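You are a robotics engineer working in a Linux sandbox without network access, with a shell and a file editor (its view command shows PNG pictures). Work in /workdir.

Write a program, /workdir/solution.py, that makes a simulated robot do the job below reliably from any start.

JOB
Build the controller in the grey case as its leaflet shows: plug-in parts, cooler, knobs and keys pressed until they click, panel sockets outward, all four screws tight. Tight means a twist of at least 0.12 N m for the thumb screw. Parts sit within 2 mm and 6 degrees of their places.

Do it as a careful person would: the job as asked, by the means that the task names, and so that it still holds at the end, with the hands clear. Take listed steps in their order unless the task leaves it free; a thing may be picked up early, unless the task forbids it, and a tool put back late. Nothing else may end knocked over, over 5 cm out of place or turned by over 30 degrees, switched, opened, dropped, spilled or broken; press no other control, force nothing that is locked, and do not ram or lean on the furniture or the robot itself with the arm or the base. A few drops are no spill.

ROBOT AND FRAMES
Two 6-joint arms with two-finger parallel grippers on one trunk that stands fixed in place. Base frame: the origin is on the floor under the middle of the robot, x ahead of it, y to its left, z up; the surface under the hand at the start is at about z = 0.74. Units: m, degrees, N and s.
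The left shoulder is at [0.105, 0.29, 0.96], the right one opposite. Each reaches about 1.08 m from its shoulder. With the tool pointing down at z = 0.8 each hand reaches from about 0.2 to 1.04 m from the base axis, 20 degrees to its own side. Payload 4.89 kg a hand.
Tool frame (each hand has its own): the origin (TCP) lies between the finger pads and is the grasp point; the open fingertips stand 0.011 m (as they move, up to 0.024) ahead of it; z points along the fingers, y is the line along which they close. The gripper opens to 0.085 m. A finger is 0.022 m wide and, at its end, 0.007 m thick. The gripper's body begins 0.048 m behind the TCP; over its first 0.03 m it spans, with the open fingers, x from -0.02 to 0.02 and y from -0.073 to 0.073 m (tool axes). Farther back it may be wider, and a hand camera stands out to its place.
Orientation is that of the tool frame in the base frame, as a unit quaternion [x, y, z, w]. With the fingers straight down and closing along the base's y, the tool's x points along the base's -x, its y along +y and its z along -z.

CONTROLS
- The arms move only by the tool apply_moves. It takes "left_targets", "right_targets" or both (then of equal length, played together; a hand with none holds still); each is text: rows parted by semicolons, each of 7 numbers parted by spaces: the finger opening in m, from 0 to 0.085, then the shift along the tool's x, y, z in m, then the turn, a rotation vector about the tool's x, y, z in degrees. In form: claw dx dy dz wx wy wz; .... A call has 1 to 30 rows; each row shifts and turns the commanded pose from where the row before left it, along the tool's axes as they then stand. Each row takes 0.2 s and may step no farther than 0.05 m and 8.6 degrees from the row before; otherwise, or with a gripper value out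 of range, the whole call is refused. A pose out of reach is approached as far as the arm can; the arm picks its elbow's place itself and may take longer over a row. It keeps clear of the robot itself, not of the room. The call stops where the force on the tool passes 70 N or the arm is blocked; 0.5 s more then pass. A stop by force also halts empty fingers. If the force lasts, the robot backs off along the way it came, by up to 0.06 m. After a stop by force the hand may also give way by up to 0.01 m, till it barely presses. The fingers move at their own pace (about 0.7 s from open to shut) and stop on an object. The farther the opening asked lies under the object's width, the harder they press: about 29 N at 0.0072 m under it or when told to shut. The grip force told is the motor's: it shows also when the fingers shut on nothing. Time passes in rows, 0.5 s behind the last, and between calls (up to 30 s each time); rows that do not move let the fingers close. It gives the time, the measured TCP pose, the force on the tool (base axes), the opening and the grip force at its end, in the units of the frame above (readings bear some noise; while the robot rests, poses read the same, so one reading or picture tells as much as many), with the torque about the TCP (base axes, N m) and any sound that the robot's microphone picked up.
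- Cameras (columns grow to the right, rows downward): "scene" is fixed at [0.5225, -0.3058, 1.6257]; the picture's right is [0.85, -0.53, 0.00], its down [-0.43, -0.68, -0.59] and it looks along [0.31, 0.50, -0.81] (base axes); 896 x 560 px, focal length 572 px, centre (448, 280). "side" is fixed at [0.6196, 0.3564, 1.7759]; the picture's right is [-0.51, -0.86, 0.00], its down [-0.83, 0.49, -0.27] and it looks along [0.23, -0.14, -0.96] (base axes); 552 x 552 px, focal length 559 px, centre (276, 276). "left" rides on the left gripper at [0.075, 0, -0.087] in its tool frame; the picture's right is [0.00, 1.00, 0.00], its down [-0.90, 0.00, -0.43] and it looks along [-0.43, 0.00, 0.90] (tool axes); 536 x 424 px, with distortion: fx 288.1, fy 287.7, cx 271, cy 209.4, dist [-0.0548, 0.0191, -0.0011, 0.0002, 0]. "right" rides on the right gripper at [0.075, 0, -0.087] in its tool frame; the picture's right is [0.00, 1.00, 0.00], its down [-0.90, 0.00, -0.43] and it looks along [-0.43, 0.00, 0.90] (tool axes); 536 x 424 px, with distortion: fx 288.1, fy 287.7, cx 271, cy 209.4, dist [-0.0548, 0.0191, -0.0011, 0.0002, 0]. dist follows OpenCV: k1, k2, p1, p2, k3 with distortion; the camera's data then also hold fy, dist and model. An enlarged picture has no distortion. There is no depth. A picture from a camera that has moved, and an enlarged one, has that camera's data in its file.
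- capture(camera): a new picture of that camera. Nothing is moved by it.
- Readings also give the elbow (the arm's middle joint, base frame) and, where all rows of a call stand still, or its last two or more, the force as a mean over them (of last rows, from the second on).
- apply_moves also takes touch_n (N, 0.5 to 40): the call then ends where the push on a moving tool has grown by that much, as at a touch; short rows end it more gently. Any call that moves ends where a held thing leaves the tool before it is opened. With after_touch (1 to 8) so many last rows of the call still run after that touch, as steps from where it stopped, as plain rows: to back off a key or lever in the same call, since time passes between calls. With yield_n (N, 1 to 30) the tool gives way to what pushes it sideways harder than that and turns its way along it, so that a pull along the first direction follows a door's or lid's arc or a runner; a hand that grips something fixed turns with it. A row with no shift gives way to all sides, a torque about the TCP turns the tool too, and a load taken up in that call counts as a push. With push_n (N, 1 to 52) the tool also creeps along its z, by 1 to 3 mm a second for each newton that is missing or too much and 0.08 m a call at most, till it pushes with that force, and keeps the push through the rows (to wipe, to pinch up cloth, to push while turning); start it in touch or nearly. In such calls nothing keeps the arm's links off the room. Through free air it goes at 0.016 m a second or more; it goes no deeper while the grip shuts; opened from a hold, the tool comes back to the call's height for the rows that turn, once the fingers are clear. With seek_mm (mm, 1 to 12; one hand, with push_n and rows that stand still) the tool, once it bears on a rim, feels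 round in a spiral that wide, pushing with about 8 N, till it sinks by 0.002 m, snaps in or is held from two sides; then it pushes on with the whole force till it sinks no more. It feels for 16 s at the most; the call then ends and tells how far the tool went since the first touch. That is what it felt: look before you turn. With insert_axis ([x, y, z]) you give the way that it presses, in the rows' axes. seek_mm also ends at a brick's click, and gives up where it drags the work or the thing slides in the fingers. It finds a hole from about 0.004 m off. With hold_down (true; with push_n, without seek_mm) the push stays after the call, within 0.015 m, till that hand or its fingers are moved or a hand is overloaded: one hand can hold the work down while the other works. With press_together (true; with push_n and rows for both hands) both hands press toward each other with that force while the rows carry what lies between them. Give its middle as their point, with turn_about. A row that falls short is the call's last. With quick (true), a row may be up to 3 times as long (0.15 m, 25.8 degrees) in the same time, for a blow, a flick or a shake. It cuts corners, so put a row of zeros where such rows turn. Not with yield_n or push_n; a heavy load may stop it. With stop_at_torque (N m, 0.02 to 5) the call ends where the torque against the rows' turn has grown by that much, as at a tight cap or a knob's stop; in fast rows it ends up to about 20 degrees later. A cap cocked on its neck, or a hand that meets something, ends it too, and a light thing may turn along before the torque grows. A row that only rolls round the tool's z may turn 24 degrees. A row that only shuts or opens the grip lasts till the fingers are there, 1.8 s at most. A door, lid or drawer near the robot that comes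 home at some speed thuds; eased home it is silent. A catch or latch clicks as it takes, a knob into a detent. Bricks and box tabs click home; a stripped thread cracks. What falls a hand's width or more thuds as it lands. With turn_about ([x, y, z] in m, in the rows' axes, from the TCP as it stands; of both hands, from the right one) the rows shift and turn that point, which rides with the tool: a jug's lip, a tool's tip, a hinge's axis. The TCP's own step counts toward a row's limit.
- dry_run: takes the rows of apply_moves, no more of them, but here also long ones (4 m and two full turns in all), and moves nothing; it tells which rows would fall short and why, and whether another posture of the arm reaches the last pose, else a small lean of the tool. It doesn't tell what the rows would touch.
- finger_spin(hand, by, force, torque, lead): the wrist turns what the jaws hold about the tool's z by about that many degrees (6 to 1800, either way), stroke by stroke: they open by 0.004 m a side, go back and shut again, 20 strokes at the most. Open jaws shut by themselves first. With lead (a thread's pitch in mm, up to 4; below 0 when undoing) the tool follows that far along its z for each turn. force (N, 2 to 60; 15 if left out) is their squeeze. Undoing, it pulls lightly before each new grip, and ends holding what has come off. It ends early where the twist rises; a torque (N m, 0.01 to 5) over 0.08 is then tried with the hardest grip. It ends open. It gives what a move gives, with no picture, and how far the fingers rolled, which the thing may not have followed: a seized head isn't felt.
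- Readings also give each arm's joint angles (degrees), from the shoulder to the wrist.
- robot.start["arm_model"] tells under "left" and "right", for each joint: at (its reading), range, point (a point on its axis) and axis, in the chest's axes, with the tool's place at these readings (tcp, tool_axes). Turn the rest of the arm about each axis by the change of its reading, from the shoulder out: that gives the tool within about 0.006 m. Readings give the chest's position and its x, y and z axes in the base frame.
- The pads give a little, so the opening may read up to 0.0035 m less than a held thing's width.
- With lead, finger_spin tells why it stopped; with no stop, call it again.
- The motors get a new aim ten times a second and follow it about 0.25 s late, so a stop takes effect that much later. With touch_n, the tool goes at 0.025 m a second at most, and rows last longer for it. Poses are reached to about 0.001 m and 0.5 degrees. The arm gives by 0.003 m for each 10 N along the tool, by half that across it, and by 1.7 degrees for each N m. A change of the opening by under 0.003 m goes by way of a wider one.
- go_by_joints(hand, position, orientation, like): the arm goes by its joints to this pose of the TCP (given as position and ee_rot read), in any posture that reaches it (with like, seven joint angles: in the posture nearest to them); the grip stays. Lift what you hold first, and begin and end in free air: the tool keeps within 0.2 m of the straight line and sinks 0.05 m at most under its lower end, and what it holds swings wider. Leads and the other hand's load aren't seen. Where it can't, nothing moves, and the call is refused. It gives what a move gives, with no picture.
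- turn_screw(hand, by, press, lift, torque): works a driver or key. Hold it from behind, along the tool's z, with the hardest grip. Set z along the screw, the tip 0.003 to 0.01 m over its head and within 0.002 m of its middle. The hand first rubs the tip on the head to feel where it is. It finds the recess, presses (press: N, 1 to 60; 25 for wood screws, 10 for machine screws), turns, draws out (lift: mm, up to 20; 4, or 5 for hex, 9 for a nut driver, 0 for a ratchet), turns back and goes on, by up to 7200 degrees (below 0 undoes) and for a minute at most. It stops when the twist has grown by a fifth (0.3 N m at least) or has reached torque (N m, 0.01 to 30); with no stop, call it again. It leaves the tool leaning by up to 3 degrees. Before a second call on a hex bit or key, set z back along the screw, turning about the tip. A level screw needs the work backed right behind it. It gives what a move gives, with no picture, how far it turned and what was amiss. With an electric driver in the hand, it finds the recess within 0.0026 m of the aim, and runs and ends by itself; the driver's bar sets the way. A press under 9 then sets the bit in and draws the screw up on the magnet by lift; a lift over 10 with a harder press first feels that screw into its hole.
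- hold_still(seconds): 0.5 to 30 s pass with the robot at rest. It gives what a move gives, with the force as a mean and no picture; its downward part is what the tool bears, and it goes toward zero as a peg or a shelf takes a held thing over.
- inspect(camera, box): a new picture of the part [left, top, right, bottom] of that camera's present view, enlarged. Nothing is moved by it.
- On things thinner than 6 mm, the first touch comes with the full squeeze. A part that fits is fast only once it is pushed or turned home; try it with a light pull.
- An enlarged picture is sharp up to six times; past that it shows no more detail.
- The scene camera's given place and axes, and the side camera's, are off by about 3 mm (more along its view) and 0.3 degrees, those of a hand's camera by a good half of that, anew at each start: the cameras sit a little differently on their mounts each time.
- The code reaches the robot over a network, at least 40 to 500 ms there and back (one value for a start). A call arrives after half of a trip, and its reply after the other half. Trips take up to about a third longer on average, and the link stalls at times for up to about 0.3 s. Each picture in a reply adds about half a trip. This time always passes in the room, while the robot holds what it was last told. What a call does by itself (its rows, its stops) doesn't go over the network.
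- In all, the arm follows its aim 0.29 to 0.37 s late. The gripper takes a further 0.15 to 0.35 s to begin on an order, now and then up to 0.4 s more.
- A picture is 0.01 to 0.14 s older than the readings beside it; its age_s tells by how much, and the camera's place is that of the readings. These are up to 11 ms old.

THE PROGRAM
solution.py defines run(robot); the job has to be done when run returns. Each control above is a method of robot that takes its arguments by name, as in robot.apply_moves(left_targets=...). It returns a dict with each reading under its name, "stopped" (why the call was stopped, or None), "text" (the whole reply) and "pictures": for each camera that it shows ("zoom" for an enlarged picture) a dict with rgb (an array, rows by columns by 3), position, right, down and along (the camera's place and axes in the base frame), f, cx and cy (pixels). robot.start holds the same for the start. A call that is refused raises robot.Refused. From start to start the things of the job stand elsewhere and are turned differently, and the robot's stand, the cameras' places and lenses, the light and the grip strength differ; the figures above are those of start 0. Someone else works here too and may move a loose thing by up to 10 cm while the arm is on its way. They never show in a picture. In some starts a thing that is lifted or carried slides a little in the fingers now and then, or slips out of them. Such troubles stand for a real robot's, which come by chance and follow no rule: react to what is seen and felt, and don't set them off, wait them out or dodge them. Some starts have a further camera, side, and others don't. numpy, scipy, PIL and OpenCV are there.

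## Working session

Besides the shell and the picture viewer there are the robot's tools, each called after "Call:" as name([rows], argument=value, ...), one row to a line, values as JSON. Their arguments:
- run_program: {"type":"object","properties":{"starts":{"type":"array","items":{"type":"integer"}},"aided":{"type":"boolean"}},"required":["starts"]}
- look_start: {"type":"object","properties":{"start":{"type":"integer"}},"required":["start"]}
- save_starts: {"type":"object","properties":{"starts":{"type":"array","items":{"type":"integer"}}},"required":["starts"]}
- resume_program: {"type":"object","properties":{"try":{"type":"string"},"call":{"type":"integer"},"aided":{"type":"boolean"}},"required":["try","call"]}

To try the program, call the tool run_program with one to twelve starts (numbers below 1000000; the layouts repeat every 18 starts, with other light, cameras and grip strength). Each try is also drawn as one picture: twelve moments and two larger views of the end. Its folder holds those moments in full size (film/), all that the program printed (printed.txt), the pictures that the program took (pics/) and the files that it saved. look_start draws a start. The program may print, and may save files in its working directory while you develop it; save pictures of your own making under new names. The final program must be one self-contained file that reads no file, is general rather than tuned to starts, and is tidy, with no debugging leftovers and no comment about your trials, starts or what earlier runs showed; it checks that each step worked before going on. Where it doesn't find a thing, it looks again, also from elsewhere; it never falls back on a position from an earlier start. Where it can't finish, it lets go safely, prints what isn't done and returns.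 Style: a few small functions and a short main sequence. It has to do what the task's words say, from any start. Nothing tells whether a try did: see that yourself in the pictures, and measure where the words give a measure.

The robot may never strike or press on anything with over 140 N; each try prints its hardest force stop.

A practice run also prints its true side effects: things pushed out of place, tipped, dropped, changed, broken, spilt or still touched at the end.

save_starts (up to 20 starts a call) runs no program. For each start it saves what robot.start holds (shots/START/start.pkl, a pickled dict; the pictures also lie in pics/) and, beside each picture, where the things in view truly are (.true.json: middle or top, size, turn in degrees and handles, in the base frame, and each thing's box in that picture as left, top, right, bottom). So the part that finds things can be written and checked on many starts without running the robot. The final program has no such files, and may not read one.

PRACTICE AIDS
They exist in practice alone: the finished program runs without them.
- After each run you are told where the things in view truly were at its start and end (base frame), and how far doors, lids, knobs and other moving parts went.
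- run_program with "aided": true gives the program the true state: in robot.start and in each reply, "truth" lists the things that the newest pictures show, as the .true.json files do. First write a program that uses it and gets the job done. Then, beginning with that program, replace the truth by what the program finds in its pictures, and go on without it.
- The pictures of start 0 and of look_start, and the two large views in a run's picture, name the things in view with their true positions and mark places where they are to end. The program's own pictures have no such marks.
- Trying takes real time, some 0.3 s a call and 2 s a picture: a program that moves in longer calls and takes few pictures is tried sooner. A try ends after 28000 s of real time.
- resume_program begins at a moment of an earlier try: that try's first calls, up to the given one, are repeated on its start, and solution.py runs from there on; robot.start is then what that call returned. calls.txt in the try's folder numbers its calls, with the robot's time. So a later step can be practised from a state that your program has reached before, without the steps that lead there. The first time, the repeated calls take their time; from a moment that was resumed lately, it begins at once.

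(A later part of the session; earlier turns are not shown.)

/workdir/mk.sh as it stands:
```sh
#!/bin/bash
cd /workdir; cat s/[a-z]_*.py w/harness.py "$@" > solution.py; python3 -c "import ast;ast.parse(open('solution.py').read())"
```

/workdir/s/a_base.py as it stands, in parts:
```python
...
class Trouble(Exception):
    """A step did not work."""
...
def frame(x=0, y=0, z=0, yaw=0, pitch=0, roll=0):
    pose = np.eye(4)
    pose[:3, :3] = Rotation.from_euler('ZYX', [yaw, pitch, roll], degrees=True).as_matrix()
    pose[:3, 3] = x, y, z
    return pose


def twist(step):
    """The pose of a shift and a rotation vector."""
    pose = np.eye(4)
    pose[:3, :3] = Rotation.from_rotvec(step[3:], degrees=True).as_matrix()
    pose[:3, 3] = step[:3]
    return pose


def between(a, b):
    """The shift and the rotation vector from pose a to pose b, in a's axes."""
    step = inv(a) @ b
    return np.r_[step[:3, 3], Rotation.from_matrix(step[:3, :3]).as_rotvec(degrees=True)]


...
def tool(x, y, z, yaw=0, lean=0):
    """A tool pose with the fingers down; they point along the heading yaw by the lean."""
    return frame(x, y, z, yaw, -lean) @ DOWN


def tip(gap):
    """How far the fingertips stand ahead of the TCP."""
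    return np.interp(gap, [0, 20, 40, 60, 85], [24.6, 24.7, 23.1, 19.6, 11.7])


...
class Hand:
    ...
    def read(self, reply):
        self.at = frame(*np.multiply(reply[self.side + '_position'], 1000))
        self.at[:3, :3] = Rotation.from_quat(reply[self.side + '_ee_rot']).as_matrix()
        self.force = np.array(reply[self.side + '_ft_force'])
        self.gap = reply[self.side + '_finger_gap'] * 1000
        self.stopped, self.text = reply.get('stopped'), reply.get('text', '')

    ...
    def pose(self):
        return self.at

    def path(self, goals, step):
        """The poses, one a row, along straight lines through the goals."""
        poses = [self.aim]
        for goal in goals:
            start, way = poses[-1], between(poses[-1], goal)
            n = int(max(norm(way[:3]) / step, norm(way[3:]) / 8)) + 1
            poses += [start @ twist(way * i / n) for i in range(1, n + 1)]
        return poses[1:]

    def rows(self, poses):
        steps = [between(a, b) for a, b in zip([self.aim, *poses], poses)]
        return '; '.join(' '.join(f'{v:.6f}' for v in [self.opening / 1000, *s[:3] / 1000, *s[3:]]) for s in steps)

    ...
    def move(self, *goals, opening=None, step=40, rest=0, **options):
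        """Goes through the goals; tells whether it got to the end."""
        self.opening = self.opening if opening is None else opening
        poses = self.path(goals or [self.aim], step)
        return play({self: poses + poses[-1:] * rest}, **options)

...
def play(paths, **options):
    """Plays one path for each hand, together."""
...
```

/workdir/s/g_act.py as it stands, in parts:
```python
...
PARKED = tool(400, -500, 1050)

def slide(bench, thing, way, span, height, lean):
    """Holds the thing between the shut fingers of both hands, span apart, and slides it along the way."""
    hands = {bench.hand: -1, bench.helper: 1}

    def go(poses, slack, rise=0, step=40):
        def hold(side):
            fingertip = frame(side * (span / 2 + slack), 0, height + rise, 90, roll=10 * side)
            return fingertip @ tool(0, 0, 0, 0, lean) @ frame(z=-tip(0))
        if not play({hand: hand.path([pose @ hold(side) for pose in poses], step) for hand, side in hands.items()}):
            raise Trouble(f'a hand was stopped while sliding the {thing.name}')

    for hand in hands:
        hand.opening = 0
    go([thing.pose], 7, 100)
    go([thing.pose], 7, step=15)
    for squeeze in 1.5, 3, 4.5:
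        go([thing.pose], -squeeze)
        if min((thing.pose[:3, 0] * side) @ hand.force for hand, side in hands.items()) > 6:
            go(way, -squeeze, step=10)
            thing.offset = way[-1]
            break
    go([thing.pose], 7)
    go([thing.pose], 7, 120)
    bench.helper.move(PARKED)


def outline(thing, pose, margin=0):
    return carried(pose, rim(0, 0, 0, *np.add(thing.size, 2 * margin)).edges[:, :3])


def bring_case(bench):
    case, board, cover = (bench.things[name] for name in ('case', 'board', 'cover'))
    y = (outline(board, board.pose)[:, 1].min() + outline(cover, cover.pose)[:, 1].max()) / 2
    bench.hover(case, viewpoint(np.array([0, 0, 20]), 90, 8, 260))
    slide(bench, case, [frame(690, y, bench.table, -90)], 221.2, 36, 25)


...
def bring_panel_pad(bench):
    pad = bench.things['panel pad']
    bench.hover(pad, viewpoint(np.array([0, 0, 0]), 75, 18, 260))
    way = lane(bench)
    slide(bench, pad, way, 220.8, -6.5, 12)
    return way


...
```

```bash
cd /workdir; cut -c1-260 runs/014_start6/log.txt; head -5 runs/014_start6/calls.txt | cut -c1-200
```

```text
[1 3s]    . apply_ 11  [ 617.3  363.4 1028.5] f [-0.1 -0.4  0.3] g 85.2/0
[2 5s]    . apply_ 5  [ 698.   447.9 1129.7] f [0.3 0.2 0.7] g 85.2/0
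[4 8s]    . apply_ 8  [ 703.8  185.  1129.7] f [ 0.1  0.2 -0.4] g 85.2/0
[6 10s]    . apply_ 8  [ 697.1  -60.3 1133.2] f [-0.7  1.4 -0.1] g 85.2/0
[7 10s]   fit find [-3.92  0.76  0.    0.    0.   -3.1 ] 0.24 
[7 10s]   fit find [0.14 4.79 0.   0.   0.   0.97] 0.86 
[7 10s]   fit find [-0.84  1.88  0.    0.    0.    0.52] 0.80 
[7 10s]   fit find [ 0.66  2.73  0.    0.    0.   -0.5 ] 0.92 
[7 10s]   fit find [0.42 1.33 0.   0.   0.   1.66] 0.87 
[7 10s]   fit find [ 1.07 -1.14  0.    0.    0.    0.57] 0.96 
[8 20s]    . apply_ 16  [662.7 450.4 871.1] f [-0.4 -0.7  0.2] g 85.2/0
[10 24s]    . apply_ 14  [671.1 399.3 854.2] f [-0.3  0.4 -0.8] g 85.2/0
[12 28s]    . apply_ 14  [662.1 343.5 870.9] f [-0.8  0.7 -0.1] g 85.2/0
[14 31s]    . apply_ 9  [683.7 386.7 911.1] f [-0.4  0.1  0.8] g 85.2/0
[15 31s]   fit calibrate [3.66 0.16 0.09 0.   0.   0.47] 0.94 [-2.03  1.71  0.84  0.11  0.07 -0.61 -0.15]
[16 36s]    . apply_ 17  [847.9 157.9 901.5] f [-0.3 -0.1  0.2] g 85.2/0
[17 36s]   fit look [ 3.43 -1.44  0.    0.    0.    0.68] 0.90 
[17 36s] == slide case
[18 42s]    . apply_ 20  [835.5 284.2 899.5] f [ 0.4 -0.6  0. ] g 0.1/23
[19 44s]    . apply_ 7  [833.8 284.3 799.7] f [0.4 0.3 0.8] g 0.1/24
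[20 45s]    . apply_ 1  [839.1 276.7 797. ] f [-5.3  7.   0.5] g 0.1/23
[21 46s]    . apply_ 1  [839.2 276.6 797. ] f [-5.   9.8  1.1] g 0.1/23
[22 52s]    . apply_ 26  [680.2 271.3 798.4] f [ 0.2  0.8 -0.4] g 0.1/23
[23 53s]    . apply_ 1  [679.5 281.  798.1] f [0.1 0.4 0.9] g 0.1/24
[24 55s]    . apply_ 4  [682.4 279.8 918.9] f [-0.1  0.3 -0.2] g 0.1/24
[25 59s]    . apply_ 16  [682.7 279.7 918.5] f [ 0.1 -1.  -0.1] g 0.1/24
[25 59s] == fetch board
[26 61s]    . apply_ 6  [655.  393.3 836.3] f [0.3 0.4 0.4] g 39.2/0
[27 61s]   fit look [-0.02 -0.11  0.    0.    0.    0.01] 0.96 
[28 63s]    . apply_ 1  [658.7 393.9 806.5] f [0.4 1.  0.4] g 39.2/0
[29 64s]    . apply_ 1 {'touch_n': 5} [657.8 394.3 784.7] f [ 0.   0.2 -0.3] g 39.2/0
[30 66s]    . apply_ 1  [657.8 394.2 784.8] f [ 0.3 -0.3  1.6] g 30.1/29
[31 66s]   fit in_hand [ 0.06 -0.45  0.03 -0.   -0.12 -0.  ] 0.94 
[32 68s]    . apply_ 4  [658.5 394.9 799.6] f [-0.3 -0.8 -1.5] g 30.1/29
[32 68s] == place board
[33 70s]    . apply_ 10  [688.9 160.2 841.1] f [-0.3  0.9 -0.2] g 30.1/29
[34 70s]   fit look [1.09 4.37 0.   0.   0.   3.46] 0.05 
[35 74s]    . apply_ 11  [ 694.   -60.3 1131.2] f [-0.5  0.1 -1.1] g 30.1/29
[37 76s]    . apply_ 8  [ 701.8  179.9 1132.4] f [ 0.8 -0.3 -0.9] g 30.1/28
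[39 79s]    . apply_ 8  [ 699.7  452.  1127. ] f [-0.1 -0.3 -1.3] g 30.1/29
[40 79s]   fit find [-10.7   10.28   0.     0.     0.     8.9 ] 0.06 
[40 79s]   fit find [-29.19  19.82   0.     0.     0.   -12.42] 0.18 
[40 79s]   fit find [10.3  15.4   0.    0.    0.   12.72] 0.29 
[41 82s]    . apply_ 3  [ 639.8  449.7 1141. ] f [ 0.1  0.2 -1.3] g 30.1/29
[43 85s]    . apply_ 8  [ 639.5  178.  1140.3] f [-0.1  0.2 -0.7] g 30.1/29
[45 88s]    . apply_ 7  [ 640.   -61.9 1144.7] f [ 1.2 -0.1 -0.7] g 30.1/28
[46 88s]   fit find [-17.16  14.     0.     0.     0.     2.26] 0.12 
[46 88s]   fit find [-14.29  31.72   0.     0.     0.   -14.34] 0.28 
[46 88s]   fit find [ 9.09 13.89  0.    0.    0.    9.28] 0.21 
[47 91s]    . apply_ 5  [ 742.9  -57.1 1069. ] f [0.3 0.6 0.1] g 30.1/29
[49 94s]    . apply_ 7  [ 740.9  179.  1068.2] f [ 0.3  0.  -1.3] g 30.1/29
[51 96s]    . apply_ 8  [ 737.4  451.  1070.8] f [-0.2  0.1 -0.8] g 30.1/29
[52 96s]   fit find [13.86 12.82  0.    0.    0.   -6.35] 0.06 
[52 96s]   fit find [  2.94 -10.17   0.     0.     0.     3.9 ] 0.13 
[52 96s]   fit find [ 15.68 -16.82   0.     0.     0.    -7.61] 0.31 
[52 96s] TROUBLE the case is not to be seen
[52 96s] real 99
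1 3.0 s apply_moves
2 4.8 s apply_moves
3 5.0 s inspect
4 7.5 s apply_moves
5 7.7 s inspect
```

View /workdir/runs/014_start6/film.png

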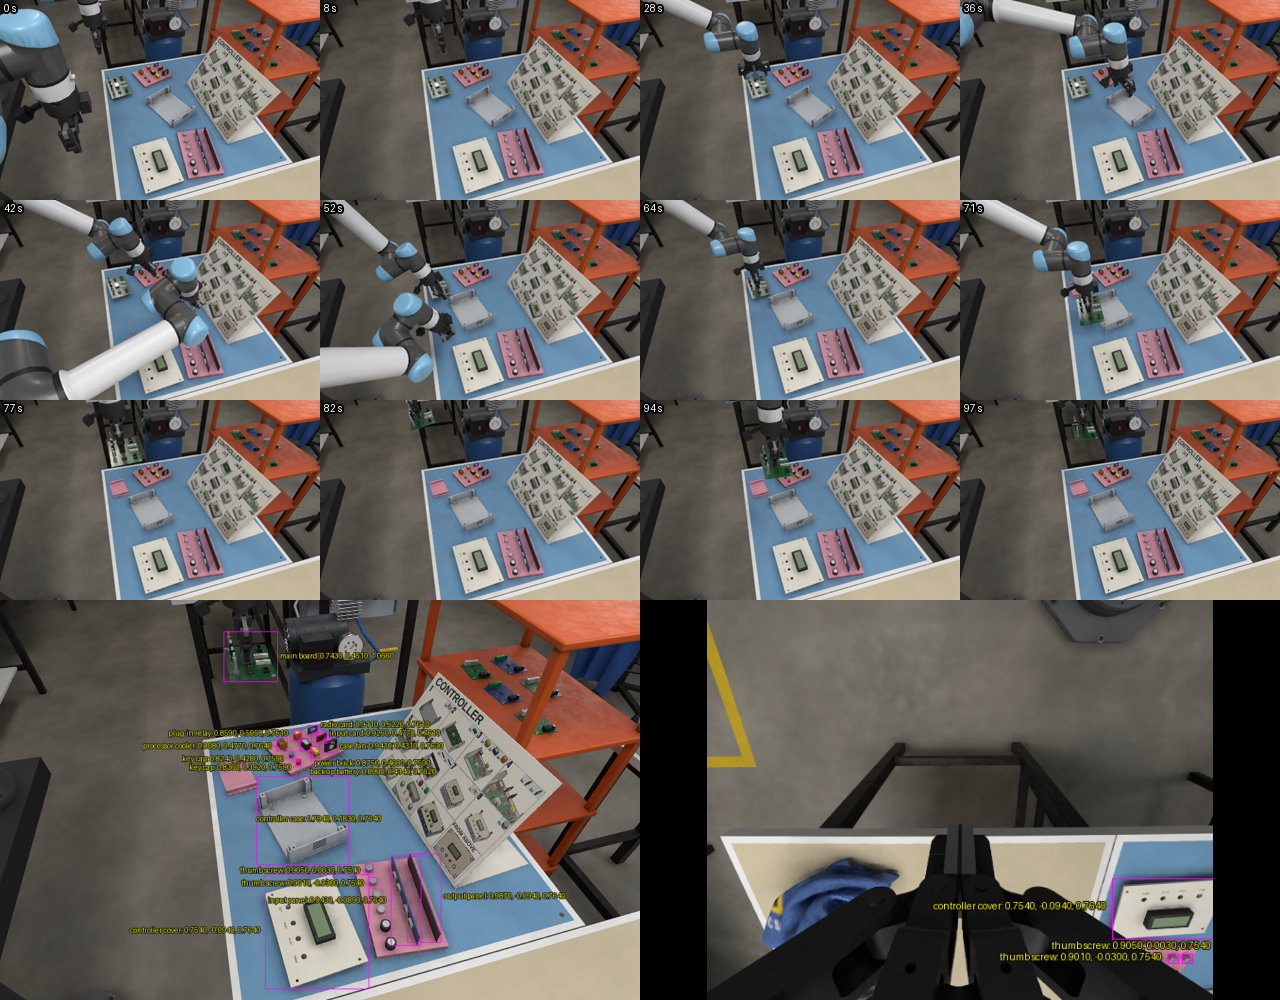

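```bash
cd /workdir; python3 - <<'E'
s=open('s/a_base.py').read()
a=s.index('    def path(self, goals, step):'); b=s.index('    def rows(self')
s=s[:a]+s[b:]
s=s.replace('self.path(goals or [self.aim], step)','path([self.aim, *(goals or [self.aim])], step)')
s=s.replace('''def tip(gap):''','''def path(stations, step):
    """The poses, one a row, along straight lines from the first station through the others."""
    poses = []
    for start, goal in zip(stations, stations[1:]):
        way = between(start, goal)
        n = int(max(norm(way[:3]) / step, norm(way[3:]) / min(8, step / 2))) + 1
        poses += [start @ twist(way * i / n) for i in range(1, n + 1)]
    return poses


def tip(gap):''')
open('s/a_base.py','w').write(s)
s=open('s/g_act.py').read()
a=s.index('def slide('); b=s.index('def outline(')
s=s[:a]+'''def slide(bench, thing, way, span, height, lean, force):
    """Holds the thing between the shut fingers of both hands, span apart, and slides it along the way."""
    hands = {bench.hand: -1, bench.helper: 1}

    def hold(side, slack, rise=0):
        fingertip = frame(side * (span / 2 + slack), 0, height + rise, 90, roll=10 * side)
        return fingertip @ tool(0, 0, 0, 0, lean) @ frame(z=-tip(0))

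    def go(slack, rise=0, step=40):
        if not play({hand: path([hand.aim, thing.pose @ hold(side, slack, rise)], step) for hand, side in hands.items()}):
            raise Trouble(f'a hand was stopped beside the {thing.name}')

    for hand in hands:
        hand.opening = 0
    go(7, 100)
    go(7, step=15)
    for squeeze in 1.5, 2.5, 3.5, 4.5, 5.5:
        go(-squeeze)
        if sum((thing.pose[:3, 0] * side) @ hand.force for hand, side in hands.items()) > 2 * force:
            poses = path([thing.pose, *way], 10)
            play({hand: [pose @ hold(side, -squeeze) for pose in poses] for hand, side in hands.items()})
            thing.offset = way[-1]
            break
    go(7)
    go(7, 120)
    bench.helper.move(PARKED)


'''+s[b:]
s=s.replace('221.2, 36, 25)','221.2, 36, 25, 14)').replace('220.8, -6.5, 12)','220.8, -6.5, 12, 8)')
open('s/g_act.py','w').write(s)
E
./mk.sh
```

```text
(no output)
```

Call:
run_program(starts=[6])

```text
start 6: the program ran to its end; ended at 179 s after 116 calls; force stops 0; side effects: wj ctrl power is still touched; picture: runs/015_start6/film.png
truly, at the start (base frame, m): controller case middle [0.897, 0.179, 0.764], turned -65.0 degrees; main board middle [0.664, 0.396, 0.78], turned -83.0 degrees; case fan middle [0.941, 0.431, 0.763], turned -72.0 degrees; input panel middle [0.943, -0.089, 0.764], turned -97.0 degrees; output panel middle [0.987, -0.094, 0.764], turned -97.0 degrees; controller cover middle [0.754, -0.094, 0.764], turned -87.0 degrees; plug-in relay middle [0.859, 0.505, 0.761], turned 18.0 degrees; power brick middle [0.875, 0.46, 0.759], turned -72.0 degrees; radio card middle [0.911, 0.522, 0.761], turned -72.0 degrees; input card middle [0.926, 0.477, 0.761], turned 108.0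 degrees; backup battery middle [0.89, 0.414, 0.762], turned -72.0 degrees; processor cooler middle [0.808, 0.477, 0.764], turned -72.0 degrees; key cap middle [0.824, 0.428, 0.759], turned -72.0 degrees; key cap middle [0.836, 0.392, 0.759], turned -72.0 degrees; thumb screw middle [0.905, 0.003, 0.754], turned -97.0 degrees; thumb screw middle [0.901, -0.03, 0.754], turned -97.0 degrees
truly, at the end (base frame, m): controller case middle [0.898, 0.177, 0.764], turned -65.0 degrees; main board middle [0.923, 0.494, 0.803], turned 18.0 degrees; case fan middle [0.941, 0.431, 0.763], turned -72.0 degrees; input panel middle [0.943, -0.089, 0.764], turned -97.0 degrees; output panel middle [0.987, -0.094, 0.764], turned -97.0 degrees; controller cover middle [0.754, -0.094, 0.764], turned -87.0 degrees; plug-in relay middle [0.859, 0.505, 0.761], turned 18.0 degrees; power brick middle [0.86, 0.507, 0.793], turned 19.0 degrees; radio card middle [0.911, 0.522, 0.761], turned -72.0 degrees; input card middle [0.926, 0.477, 0.761], turned 108.0 degrees; backup battery middle [1.004, 0.155, 0.749], turned -59.0 degrees; processor cooler middle [0.808, 0.477, 0.764], turned -72.0 degrees; key cap middle [0.824, 0.428, 0.759], turned -72.0 degrees; key cap middle [0.836, 0.392, 0.759], turned -72.0 degrees; thumb screw middle [0.905, 0.003, 0.754], turned -97.0 degrees; thumb screw middle [0.901, -0.03, 0.754], turned -97.0 degrees
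TROUBLE the fingers met something over the relay
```

```bash
cd /workdir; ls; ls runs | tail -5; ls runs/015_start6 | head -50; cat mk.sh; wc -l s/*.py w/harness.py
```

```text
mk.sh
pics
runs
s
shots
solution.py
start0
w
013_start17
013_start4
013_start6
014_start6
015_start6
calls.txt
film
film.png
fit0007_find.jpg
fit0007_find.pkl
fit0015_calibrate.jpg
fit0015_calibrate.pkl
fit0017_look.jpg
fit0017_look.pkl
fit0029_look.jpg
fit0029_look.pkl
fit0033_in_hand.jpg
fit0033_in_hand.pkl
fit0036_look.jpg
fit0036_look.pkl
fit0037_in_hand.jpg
fit0037_in_hand.pkl
fit0041_in_hand.jpg
fit0041_in_hand.pkl
fit0044_look.jpg
fit0044_look.pkl
fit0046_look.jpg
fit0046_look.pkl
fit0050_in_hand.jpg
fit0050_in_hand.pkl
fit0053_look.jpg
fit0053_look.pkl
fit0054_in_hand.jpg
fit0054_in_hand.pkl
fit0072_in_hand.jpg
fit0072_in_hand.pkl
fit0078_look.jpg
fit0078_look.pkl
fit0080_look.jpg
fit0080_look.pkl
fit0086_find.jpg
fit0086_find.pkl
fit0088_look.jpg
fit0088_look.pkl
fit0092_in_hand.jpg
fit0092_in_hand.pkl
fit0095_look.jpg
fit0095_look.pkl
fit0096_in_hand.jpg
fit0096_in_hand.pkl
fit0106_in_hand.jpg
fit0106_in_hand.pkl
fit0112_look.jpg
fit0112_look.pkl
fit0114_look.jpg
#!/bin/bash
cd /workdir; cat s/[a-z]_*.py w/harness.py "$@" > solution.py; python3 -c "import ast;ast.parse(open('solution.py').read())"
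  147 s/a_base.py
   72 s/b_shape.py
  116 s/c_model.py
  104 s/d_see.py
   36 s/e_find.py
  105 s/f_bench.py
  128 s/g_act.py
   17 s/h_run.py
   57 w/harness.py
  782 total
```

```bash
cd /workdir; cat s/a_base.py s/b_shape.py s/c_model.py
```

```text
"""Builds the controller in the grey case as its leaflet shows.

Lengths are in mm, angles in degrees, poses are 4 x 4 matrices. Each thing has its own frame:
x to the right, y to the back, z up. The left hand builds; the right one helps to slide things.
"""
import itertools
from dataclasses import dataclass, field

import cv2
import numpy as np
from numpy.linalg import inv, norm
from scipy.optimize import least_squares
from scipy.spatial.transform import Rotation

TABLE = 740
SHOULDER = np.array([60, 420, 960])
DOWN = np.diag([-1.0, 1, -1, 1])


class Trouble(Exception):
    """A step did not work."""


# ---------------------------------------------------------------- poses

def frame(x=0, y=0, z=0, yaw=0, pitch=0, roll=0):
    pose = np.eye(4)
    pose[:3, :3] = Rotation.from_euler('ZYX', [yaw, pitch, roll], degrees=True).as_matrix()
    pose[:3, 3] = x, y, z
    return pose


def twist(step):
    """The pose of a shift and a rotation vector."""
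    pose = np.eye(4)
    pose[:3, :3] = Rotation.from_rotvec(step[3:], degrees=True).as_matrix()
    pose[:3, 3] = step[:3]
    return pose


def between(a, b):
    """The shift and the rotation vector from pose a to pose b, in a's axes."""
    step = inv(a) @ b
    return np.r_[step[:3, 3], Rotation.from_matrix(step[:3, :3]).as_rotvec(degrees=True)]


def carried(pose, points):
    return np.asarray(points, float) @ pose[:3, :3].T + pose[:3, 3]


def heading(pose):
    return np.degrees(np.arctan2(pose[1, 0], pose[0, 0]))


def raised(pose, by):
    return frame(z=by) @ pose


def tool(x, y, z, yaw=0, lean=0):
    """A tool pose with the fingers down; they point along the heading yaw by the lean."""
    return frame(x, y, z, yaw, -lean) @ DOWN


def path(stations, step):
    """The poses, one a row, along straight lines from the first station through the others."""
    poses = []
    for start, goal in zip(stations, stations[1:]):
        way = between(start, goal)
        n = int(max(norm(way[:3]) / step, norm(way[3:]) / min(8, step / 2))) + 1
        poses += [start @ twist(way * i / n) for i in range(1, n + 1)]
    return poses


def tip(gap):
    """How far the fingertips stand ahead of the TCP."""
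    return np.interp(gap, [0, 20, 40, 60, 85], [24.6, 24.7, 23.1, 19.6, 11.7])


# ---------------------------------------------------------------- arms

class Hand:
    """One arm: its commanded pose (aim), its measured pose (at) and its fingers."""

    def __init__(self, robot, side):
        self.robot, self.side = robot, side
        self.read(robot.start)
        self.aim, self.opening = self.at, min(self.gap, 85)

    def read(self, reply):
        self.at = frame(*np.multiply(reply[self.side + '_position'], 1000))
        self.at[:3, :3] = Rotation.from_quat(reply[self.side + '_ee_rot']).as_matrix()
        self.force = np.array(reply[self.side + '_ft_force'])
        self.gap = reply[self.side + '_finger_gap'] * 1000
        self.stopped, self.text = reply.get('stopped'), reply.get('text', '')

    @property
    def pose(self):
        return self.at

    def rows(self, poses):
        steps = [between(a, b) for a, b in zip([self.aim, *poses], poses)]
        return '; '.join(' '.join(f'{v:.6f}' for v in [self.opening / 1000, *s[:3] / 1000, *s[3:]]) for s in steps)

    def arrive(self, reply, goal):
        """Takes the readings and keeps the aim in step with them."""
        self.read(reply)
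        miss = between(goal, self.at)
        if self.stopped or (norm(self.force) < 3 and (norm(miss[:3]) > 2 or norm(miss[3:]) > 0.6)):
            self.aim = self.at
        else:
            self.aim = goal @ twist(miss * (0.25 if norm(self.force) < 3 else 0))

    def move(self, *goals, opening=None, step=40, rest=0, **options):
        """Goes through the goals; tells whether it got to the end."""
        self.opening = self.opening if opening is None else opening
        poses = path([self.aim, *(goals or [self.aim])], step)
        return play({self: poses + poses[-1:] * rest}, **options)

    def grip(self, opening):
        self.move(opening=opening)

    def settle(self, goal, within=0.45):
        """Each move lands a little off, so it bobs up and down till it stands right over the goal."""
        for i in range(14):
            self.move(raised(goal, 0.7 * (-1) ** i))
            if norm(between(goal, self.at)[:2]) < within:
                return

    def push(self, force, seconds, **options):
        """Creeps along the fingers till it pushes with this force; tells whether something clicked."""
        self.move(rest=round(seconds / 0.2), push_n=force, **options)
        self.aim = self.at
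        return 'click' in self.text


def play(paths, **options):
    """Plays one path for each hand, together."""
    n = max(map(len, paths.values()))
    paths = {hand: poses + poses[-1:] * (n - len(poses)) for hand, poses in paths.items()}
    for i in range(0, n, 30):
        rows = {hand.side + '_targets': hand.rows(poses[i:i + 30]) for hand, poses in paths.items()}
        reply = next(iter(paths)).robot.apply_moves(**rows, **options)
        for hand, poses in paths.items():
            hand.arrive(reply, poses[:i + 30][-1])
        if reply['stopped']:
            return False
    return True


# ---------------------------------------------------------------- shapes

@dataclass
class Shape:
    """Samples on a thing's edges, and boxes (images of the unit cube) that hide what lies behind them.

    A sample is a point, the edge's direction there, and +1 or -1 where the left of it is known to be
    the brighter or the darker side.
    """
    edges: np.ndarray = field(default_factory=lambda: np.zeros((0, 7)))
    boxes: np.ndarray = field(default_factory=lambda: np.zeros((0, 4, 4)))

    def __add__(self, other):
        return Shape(np.r_[self.edges, other.edges], np.r_[self.boxes, other.boxes])

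    def at(self, pose):
        edges = np.c_[carried(pose, self.edges[:, :3]), self.edges[:, 3:6] @ pose[:3, :3].T, self.edges[:, 6]]
        return Shape(edges, pose @ self.boxes)

    def hides(self, points, eye):
        if not len(self.boxes):
            return np.zeros(len(points), bool)
        back = inv(self.boxes)
        ray = (eye - points) / norm(eye - points, axis=1)[:, None]
        start = np.einsum('bij,nj->nbi', back[:, :3, :3], points) + back[:, :3, 3]
        way = np.einsum('bij,nj->nbi', back[:, :3, :3], ray) + 1e-12
        a, b = (-0.5 - start) / way, (0.5 - start) / way
        return (np.maximum(a, b).min(2) > np.maximum(np.minimum(a, b).max(2), 0) + 0.6).any(1)


def join(shapes):
    return sum(shapes, Shape())


def line(a, b, bright=0):
    a, b = np.array(a, float), np.array(b, float)
    n = int(np.sqrt(norm(b - a)) * 1.5) + 1
    along = (np.arange(n)[:, None] + 1) / (n + 1)
    return Shape(np.c_[a + (b - a) * along, np.tile([*(b - a) / norm(b - a), bright], (n, 1))])


def corners(x, y, z, width, depth):
    return [(x + i * width / 2, y + j * depth / 2, z) for i, j in ((-1, -1), (1, -1), (1, 1), (-1, 1))]


def rim(x, y, z, width, depth, bright=0):
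    c = corners(x, y, z, width, depth)
    return join(line(c[i - 1], c[i], bright) for i in range(4))


def circle(x, y, z, radius, bright=0):
    n = int(8 + 2.5 * radius)
    c, s = np.cos(np.arange(n) * 2 * np.pi / n), np.sin(np.arange(n) * 2 * np.pi / n)
    return Shape(np.c_[x + radius * c, y + radius * s, np.full(n, z), -s, c, np.zeros(n), np.full(n, bright)])


def solid(x, y, width, depth, bottom, top):
    return Shape(boxes=(frame(x, y, (bottom + top) / 2) @ np.diag([width, depth, top - bottom, 1]))[None])


def block(x, y, width, depth, bottom, top):
    posts = join(line(c, (*c[:2], top)) for c in corners(x, y, bottom, width, depth))
    return rim(x, y, top, width, depth) + rim(x, y, bottom, width, depth) + posts + solid(x, y, width, depth, bottom, top)


def gripper(gap):
    end = tip(gap)
    pads = join(solid(0, side * (gap / 2 + 3.5), 24, 8, end - 40, end + 1) +
                solid(0, side * (gap / 2 + 7), 24, 15, end - 45, end - 5) for side in (1, -1))
    return pads + solid(0, 0, 36, 150, -140, end - 42)


# ---------------------------------------------------------------- the things

QUARTERS = list(itertools.product((1, -1), repeat=2))
SHAFTS = [(-54, 51.3), (-17, 47.3), (17, 47.3), (54, 51.3)]
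SOCKETS = [(-56, 32, 29.6), (54, 32, 21.6), (-56, -4, 19.6)]

BOARD = (rim(0, 0, 0, 164, 104) + solid(0, 0, 164, 104, -1.6, 0) +
         rim(0, -6, 15, 29.1, 18.9) + solid(0, -6, 29.4, 19.4, 0, 14.8) + rim(52, -5, 2, 17.4, 17.4) +
         join(circle(s * 75, s * 45, 0, 4.26, 1) + circle(s * 75, s * 45, 0, 2.4, -1) +
              rim(s * 16, 31, 7.2, 8.1, 33.6, 1) + solid(s * 16, 31, 8, 33.6, 0, 7.2) for s in (1, -1)) +
         join(rim(x, y, 7.2, w, 13.6) + rim(x, y, 0, w, 13.6) + solid(x, y, w, 13.6, 0, 7.2) for x, y, w in SOCKETS) +
         join(circle(x, -36, top, 1.33) + solid(x, -36, 9, 9, 0, top - 7) +
              rim(x, -36, 8, 12.8, 12.8) + solid(x, -36, 12.8, 12.8, 0, 8) for x, top in SHAFTS))

CASE = (solid(0, 0, 200, 148, 0, 5) + rim(89.6, 0, 19.3, 12.6, 46.2) + solid(84.3, 0, 2, 46, 0, 19.3) +
        join(line((s * 100, -74, 48), (s * 100, 74, 48)) + line((s * 96, -54, 48), (s * 96, 54, 48)) +
             line((-84, s * 74, 5), (84, s * 74, 5)) + solid(s * 98, 0, 4, 148, 0, 48) for s in (1, -1)) +
        join(circle(s * 92, t * 60, 48, 2.4, -1) + circle(s * 75, t * 45, 10.5, 4.9) + solid(s * 92, t * 64, 16, 20, 0, 48) +
             line((s * 84, t * 54, 48), (s * 84, t * 67, 48)) + line((s * 84, t * 54, 48), (s * 96, t * 54, 48)) +
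             line((s * 84, t * 74, 48), (s * 100, t * 74, 48)) + line((s * 84, t * 67.1, 48), (s * 96, t * 67.1, 48)) +
             line((s * 84, t * 74, 5), (s * 84, t * 74, 48)) for s, t in QUARTERS))

COVER = (rim(0, 0, 0, 200, 148) + solid(0, 0, 200, 148, -4, 0) + rim(0, 12, 16, 70, 26, 1) +
         rim(0, 12, 0, 83.4, 39.4, -1) + rim(0, 12, 16, 83, 39) + solid(0, 12, 83, 39, 0, 15.8) +
         join(circle(s * 92, t * 60, 0, 2.45, -1) for s, t in QUARTERS) +
         join(circle(x, -36, 0, 5.15, -1) for x, _ in SHAFTS))

BATTERY = rim(0, 0, -2, 26, 12) + solid(0, 0, 26, 12, -25, -2)
BRICK = block(0, 0, 31.5, 19.5, -19, 0) + rim(0, 0, 0, 23.9, 12.9, 1)
RELAY = block(0, 0, 20.5, 15.3, -23, 0) + rim(0, 0, 0, 6, 10, 1)
CARD = block(0, 0, 2.4, 35.7, -22, 0) + solid(0, 0, 8, 20, -16, -6)
FAN = block(0, 0, 9.6, 39.6, -40, 0)
COOLER = (join(rim(4.15 * i - 10.37, 0, 0, 1.2, 22, 1) for i in range(6)) + solid(0, 0, 22, 22, -22, -0.5) +
          join(circle(s * 16, 0, -17.7, 4.55) + circle(s * 16, 0, -17.7, 1.7, -1) for s in (1, -1)))
PANEL = block(0, 0, 187, 2.5, -42, 0)
SCREW = circle(0, 0, 0, 7.4) + solid(0, 0, 11, 11, -12, -0.3)
KNOB = circle(0, 0, 0, 6.8, 1) + solid(0, 0, 15, 15, -17, -0.8)
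KEY = circle(0, 0, 0, 7.25) + circle(0, 0, -13, 7.4) + solid(0, 0, 11, 11, -13, -0.3)


@dataclass(eq=False)
class Thing:
    """Something on the bench. It lies at offset in the frame of its base, or of the robot if it has none.

    A thing that stands alone is sought by its colour, in a plan drawn at the given level above the table.
    """
    name: str
    shape: Shape
    size: tuple = None
    colour: str = None
    level: float = 0
    base: object = None
    offset: np.ndarray = None

    @property
    def pose(self):
        return self.base.pose @ self.offset if self.base else self.offset

    @property
    def root(self):
        return self.base.root if isinstance(self.base, Thing) else self


@dataclass(eq=False)
class Part(Thing):
    """A thing to be built in at seat in its host's frame.

    grasp is the tool's pose on it, width what the fingers then span, lead the height over the seat at which
    it meets its guides, and press the force that sends it home.
    """
    host: Thing = None
    seat: np.ndarray = None
    grasp: np.ndarray = None
    width: float = 0
    lead: float = 0
    press: float = 0


def make_things():
    """All things by name, with the parts in the leaflet's order."""
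    things = {}

    def add(thing):
        things[thing.name] = thing
        return thing

    def part(name, shape, base, offset, host, seat, width, depth, lead, press, side=90, x=0, y=0, **more):
        grasp = tool(x, y, tip(width) - depth, side)
        return add(Part(name, shape, base=base, offset=offset, host=host, seat=seat, grasp=grasp,
                        width=width, lead=lead, press=press, **more))

    case = add(Thing('case', CASE, (200, 148), 'grey'))
    left = add(Thing('parts pad', rim(0, 0, 0, 150, 180) + solid(0, 0, 150, 180, -13, 0), (150, 180), 'pink', 13))
    right = add(Thing('panel pad', rim(0, 0, 0, 210, 140) + solid(0, 0, 210, 140, -13, 0), (210, 140), 'pink', 13))
    board = part('board', BOARD, None, None, case, frame(z=12), 30, -4, 9, 0, y=-6,
                 size=(164, 104), colour='green', level=15.9)
    part('battery', BATTERY, left, frame(48, 7.7, 25.1), board, frame(54, 32, 32.2), 29, 16, 7, 30)
    part('power brick', BRICK, left, frame(0, 7.7, 19.2), board, frame(-56, 32, 26.2), 32, 14, 7, 30)
    part('relay', RELAY, left, frame(-48, 7.7, 23.3, 90), board, frame(-56, -4, 30.2), 21, 16, 7, 30)
    part('red card', CARD, left, frame(0, 61.7, 22.1), board, frame(16, 31, 29.2), 8, 16, 7, 30)
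    part('blue card', CARD, left, frame(-48, 61.7, 22.1), board, frame(-16, 31, 29.2), 8, 16, 7, 30)
    part('fan', FAN, left, frame(48, 61.7, 30), case, frame(90.5, 0, 45), 40, 18, 15, 30, side=0, x=-6.5)
    part('cooler', COOLER, left, frame(-38, -50.3, 22.1), board, frame(52, -5, 24), 22, 12, 8, 30)
    part('black panel', PANEL, right, frame(0, 50, 32), case, frame(0, 69.8, 47), 2.5, 14, 43, 0, side=0)
    part('blue panel', PANEL, right, frame(0, 10, 32), case, frame(0, -69.8, 47), 2.5, 14, 43, 0, side=0)
    cover = part('cover', COVER, None, None, case, frame(z=52), 40, -3, 16, 0, side=0, y=12,
                 size=(200, 148), colour='grey', level=18.2)
    for i, (s, t) in enumerate([(-1, 1), (1, -1), (1, 1), (-1, -1)]):
        part(f'screw {i + 1}', SCREW, right, frame(34 * i - 87.2, -40.4, 12.3), cover, frame(s * 92, t * 60, 12), 16, 9, 10, 0)
    for name, x, shaft in ('left knob', 50.7, -54), ('right knob', 87.6, 54):
        part(name, KNOB, right, frame(x, -40.4, 17.3), cover, frame(shaft, -36, 18.5), 21, 11, 11, 30)
    for name, x, shaft in ('red key', 52, 17), ('green key', 14, -17):
        part(name, KEY, left, frame(x, -50.3, 13.1), cover, frame(shaft, -36, 14), 15, 9, 7, 30)
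    return things
```

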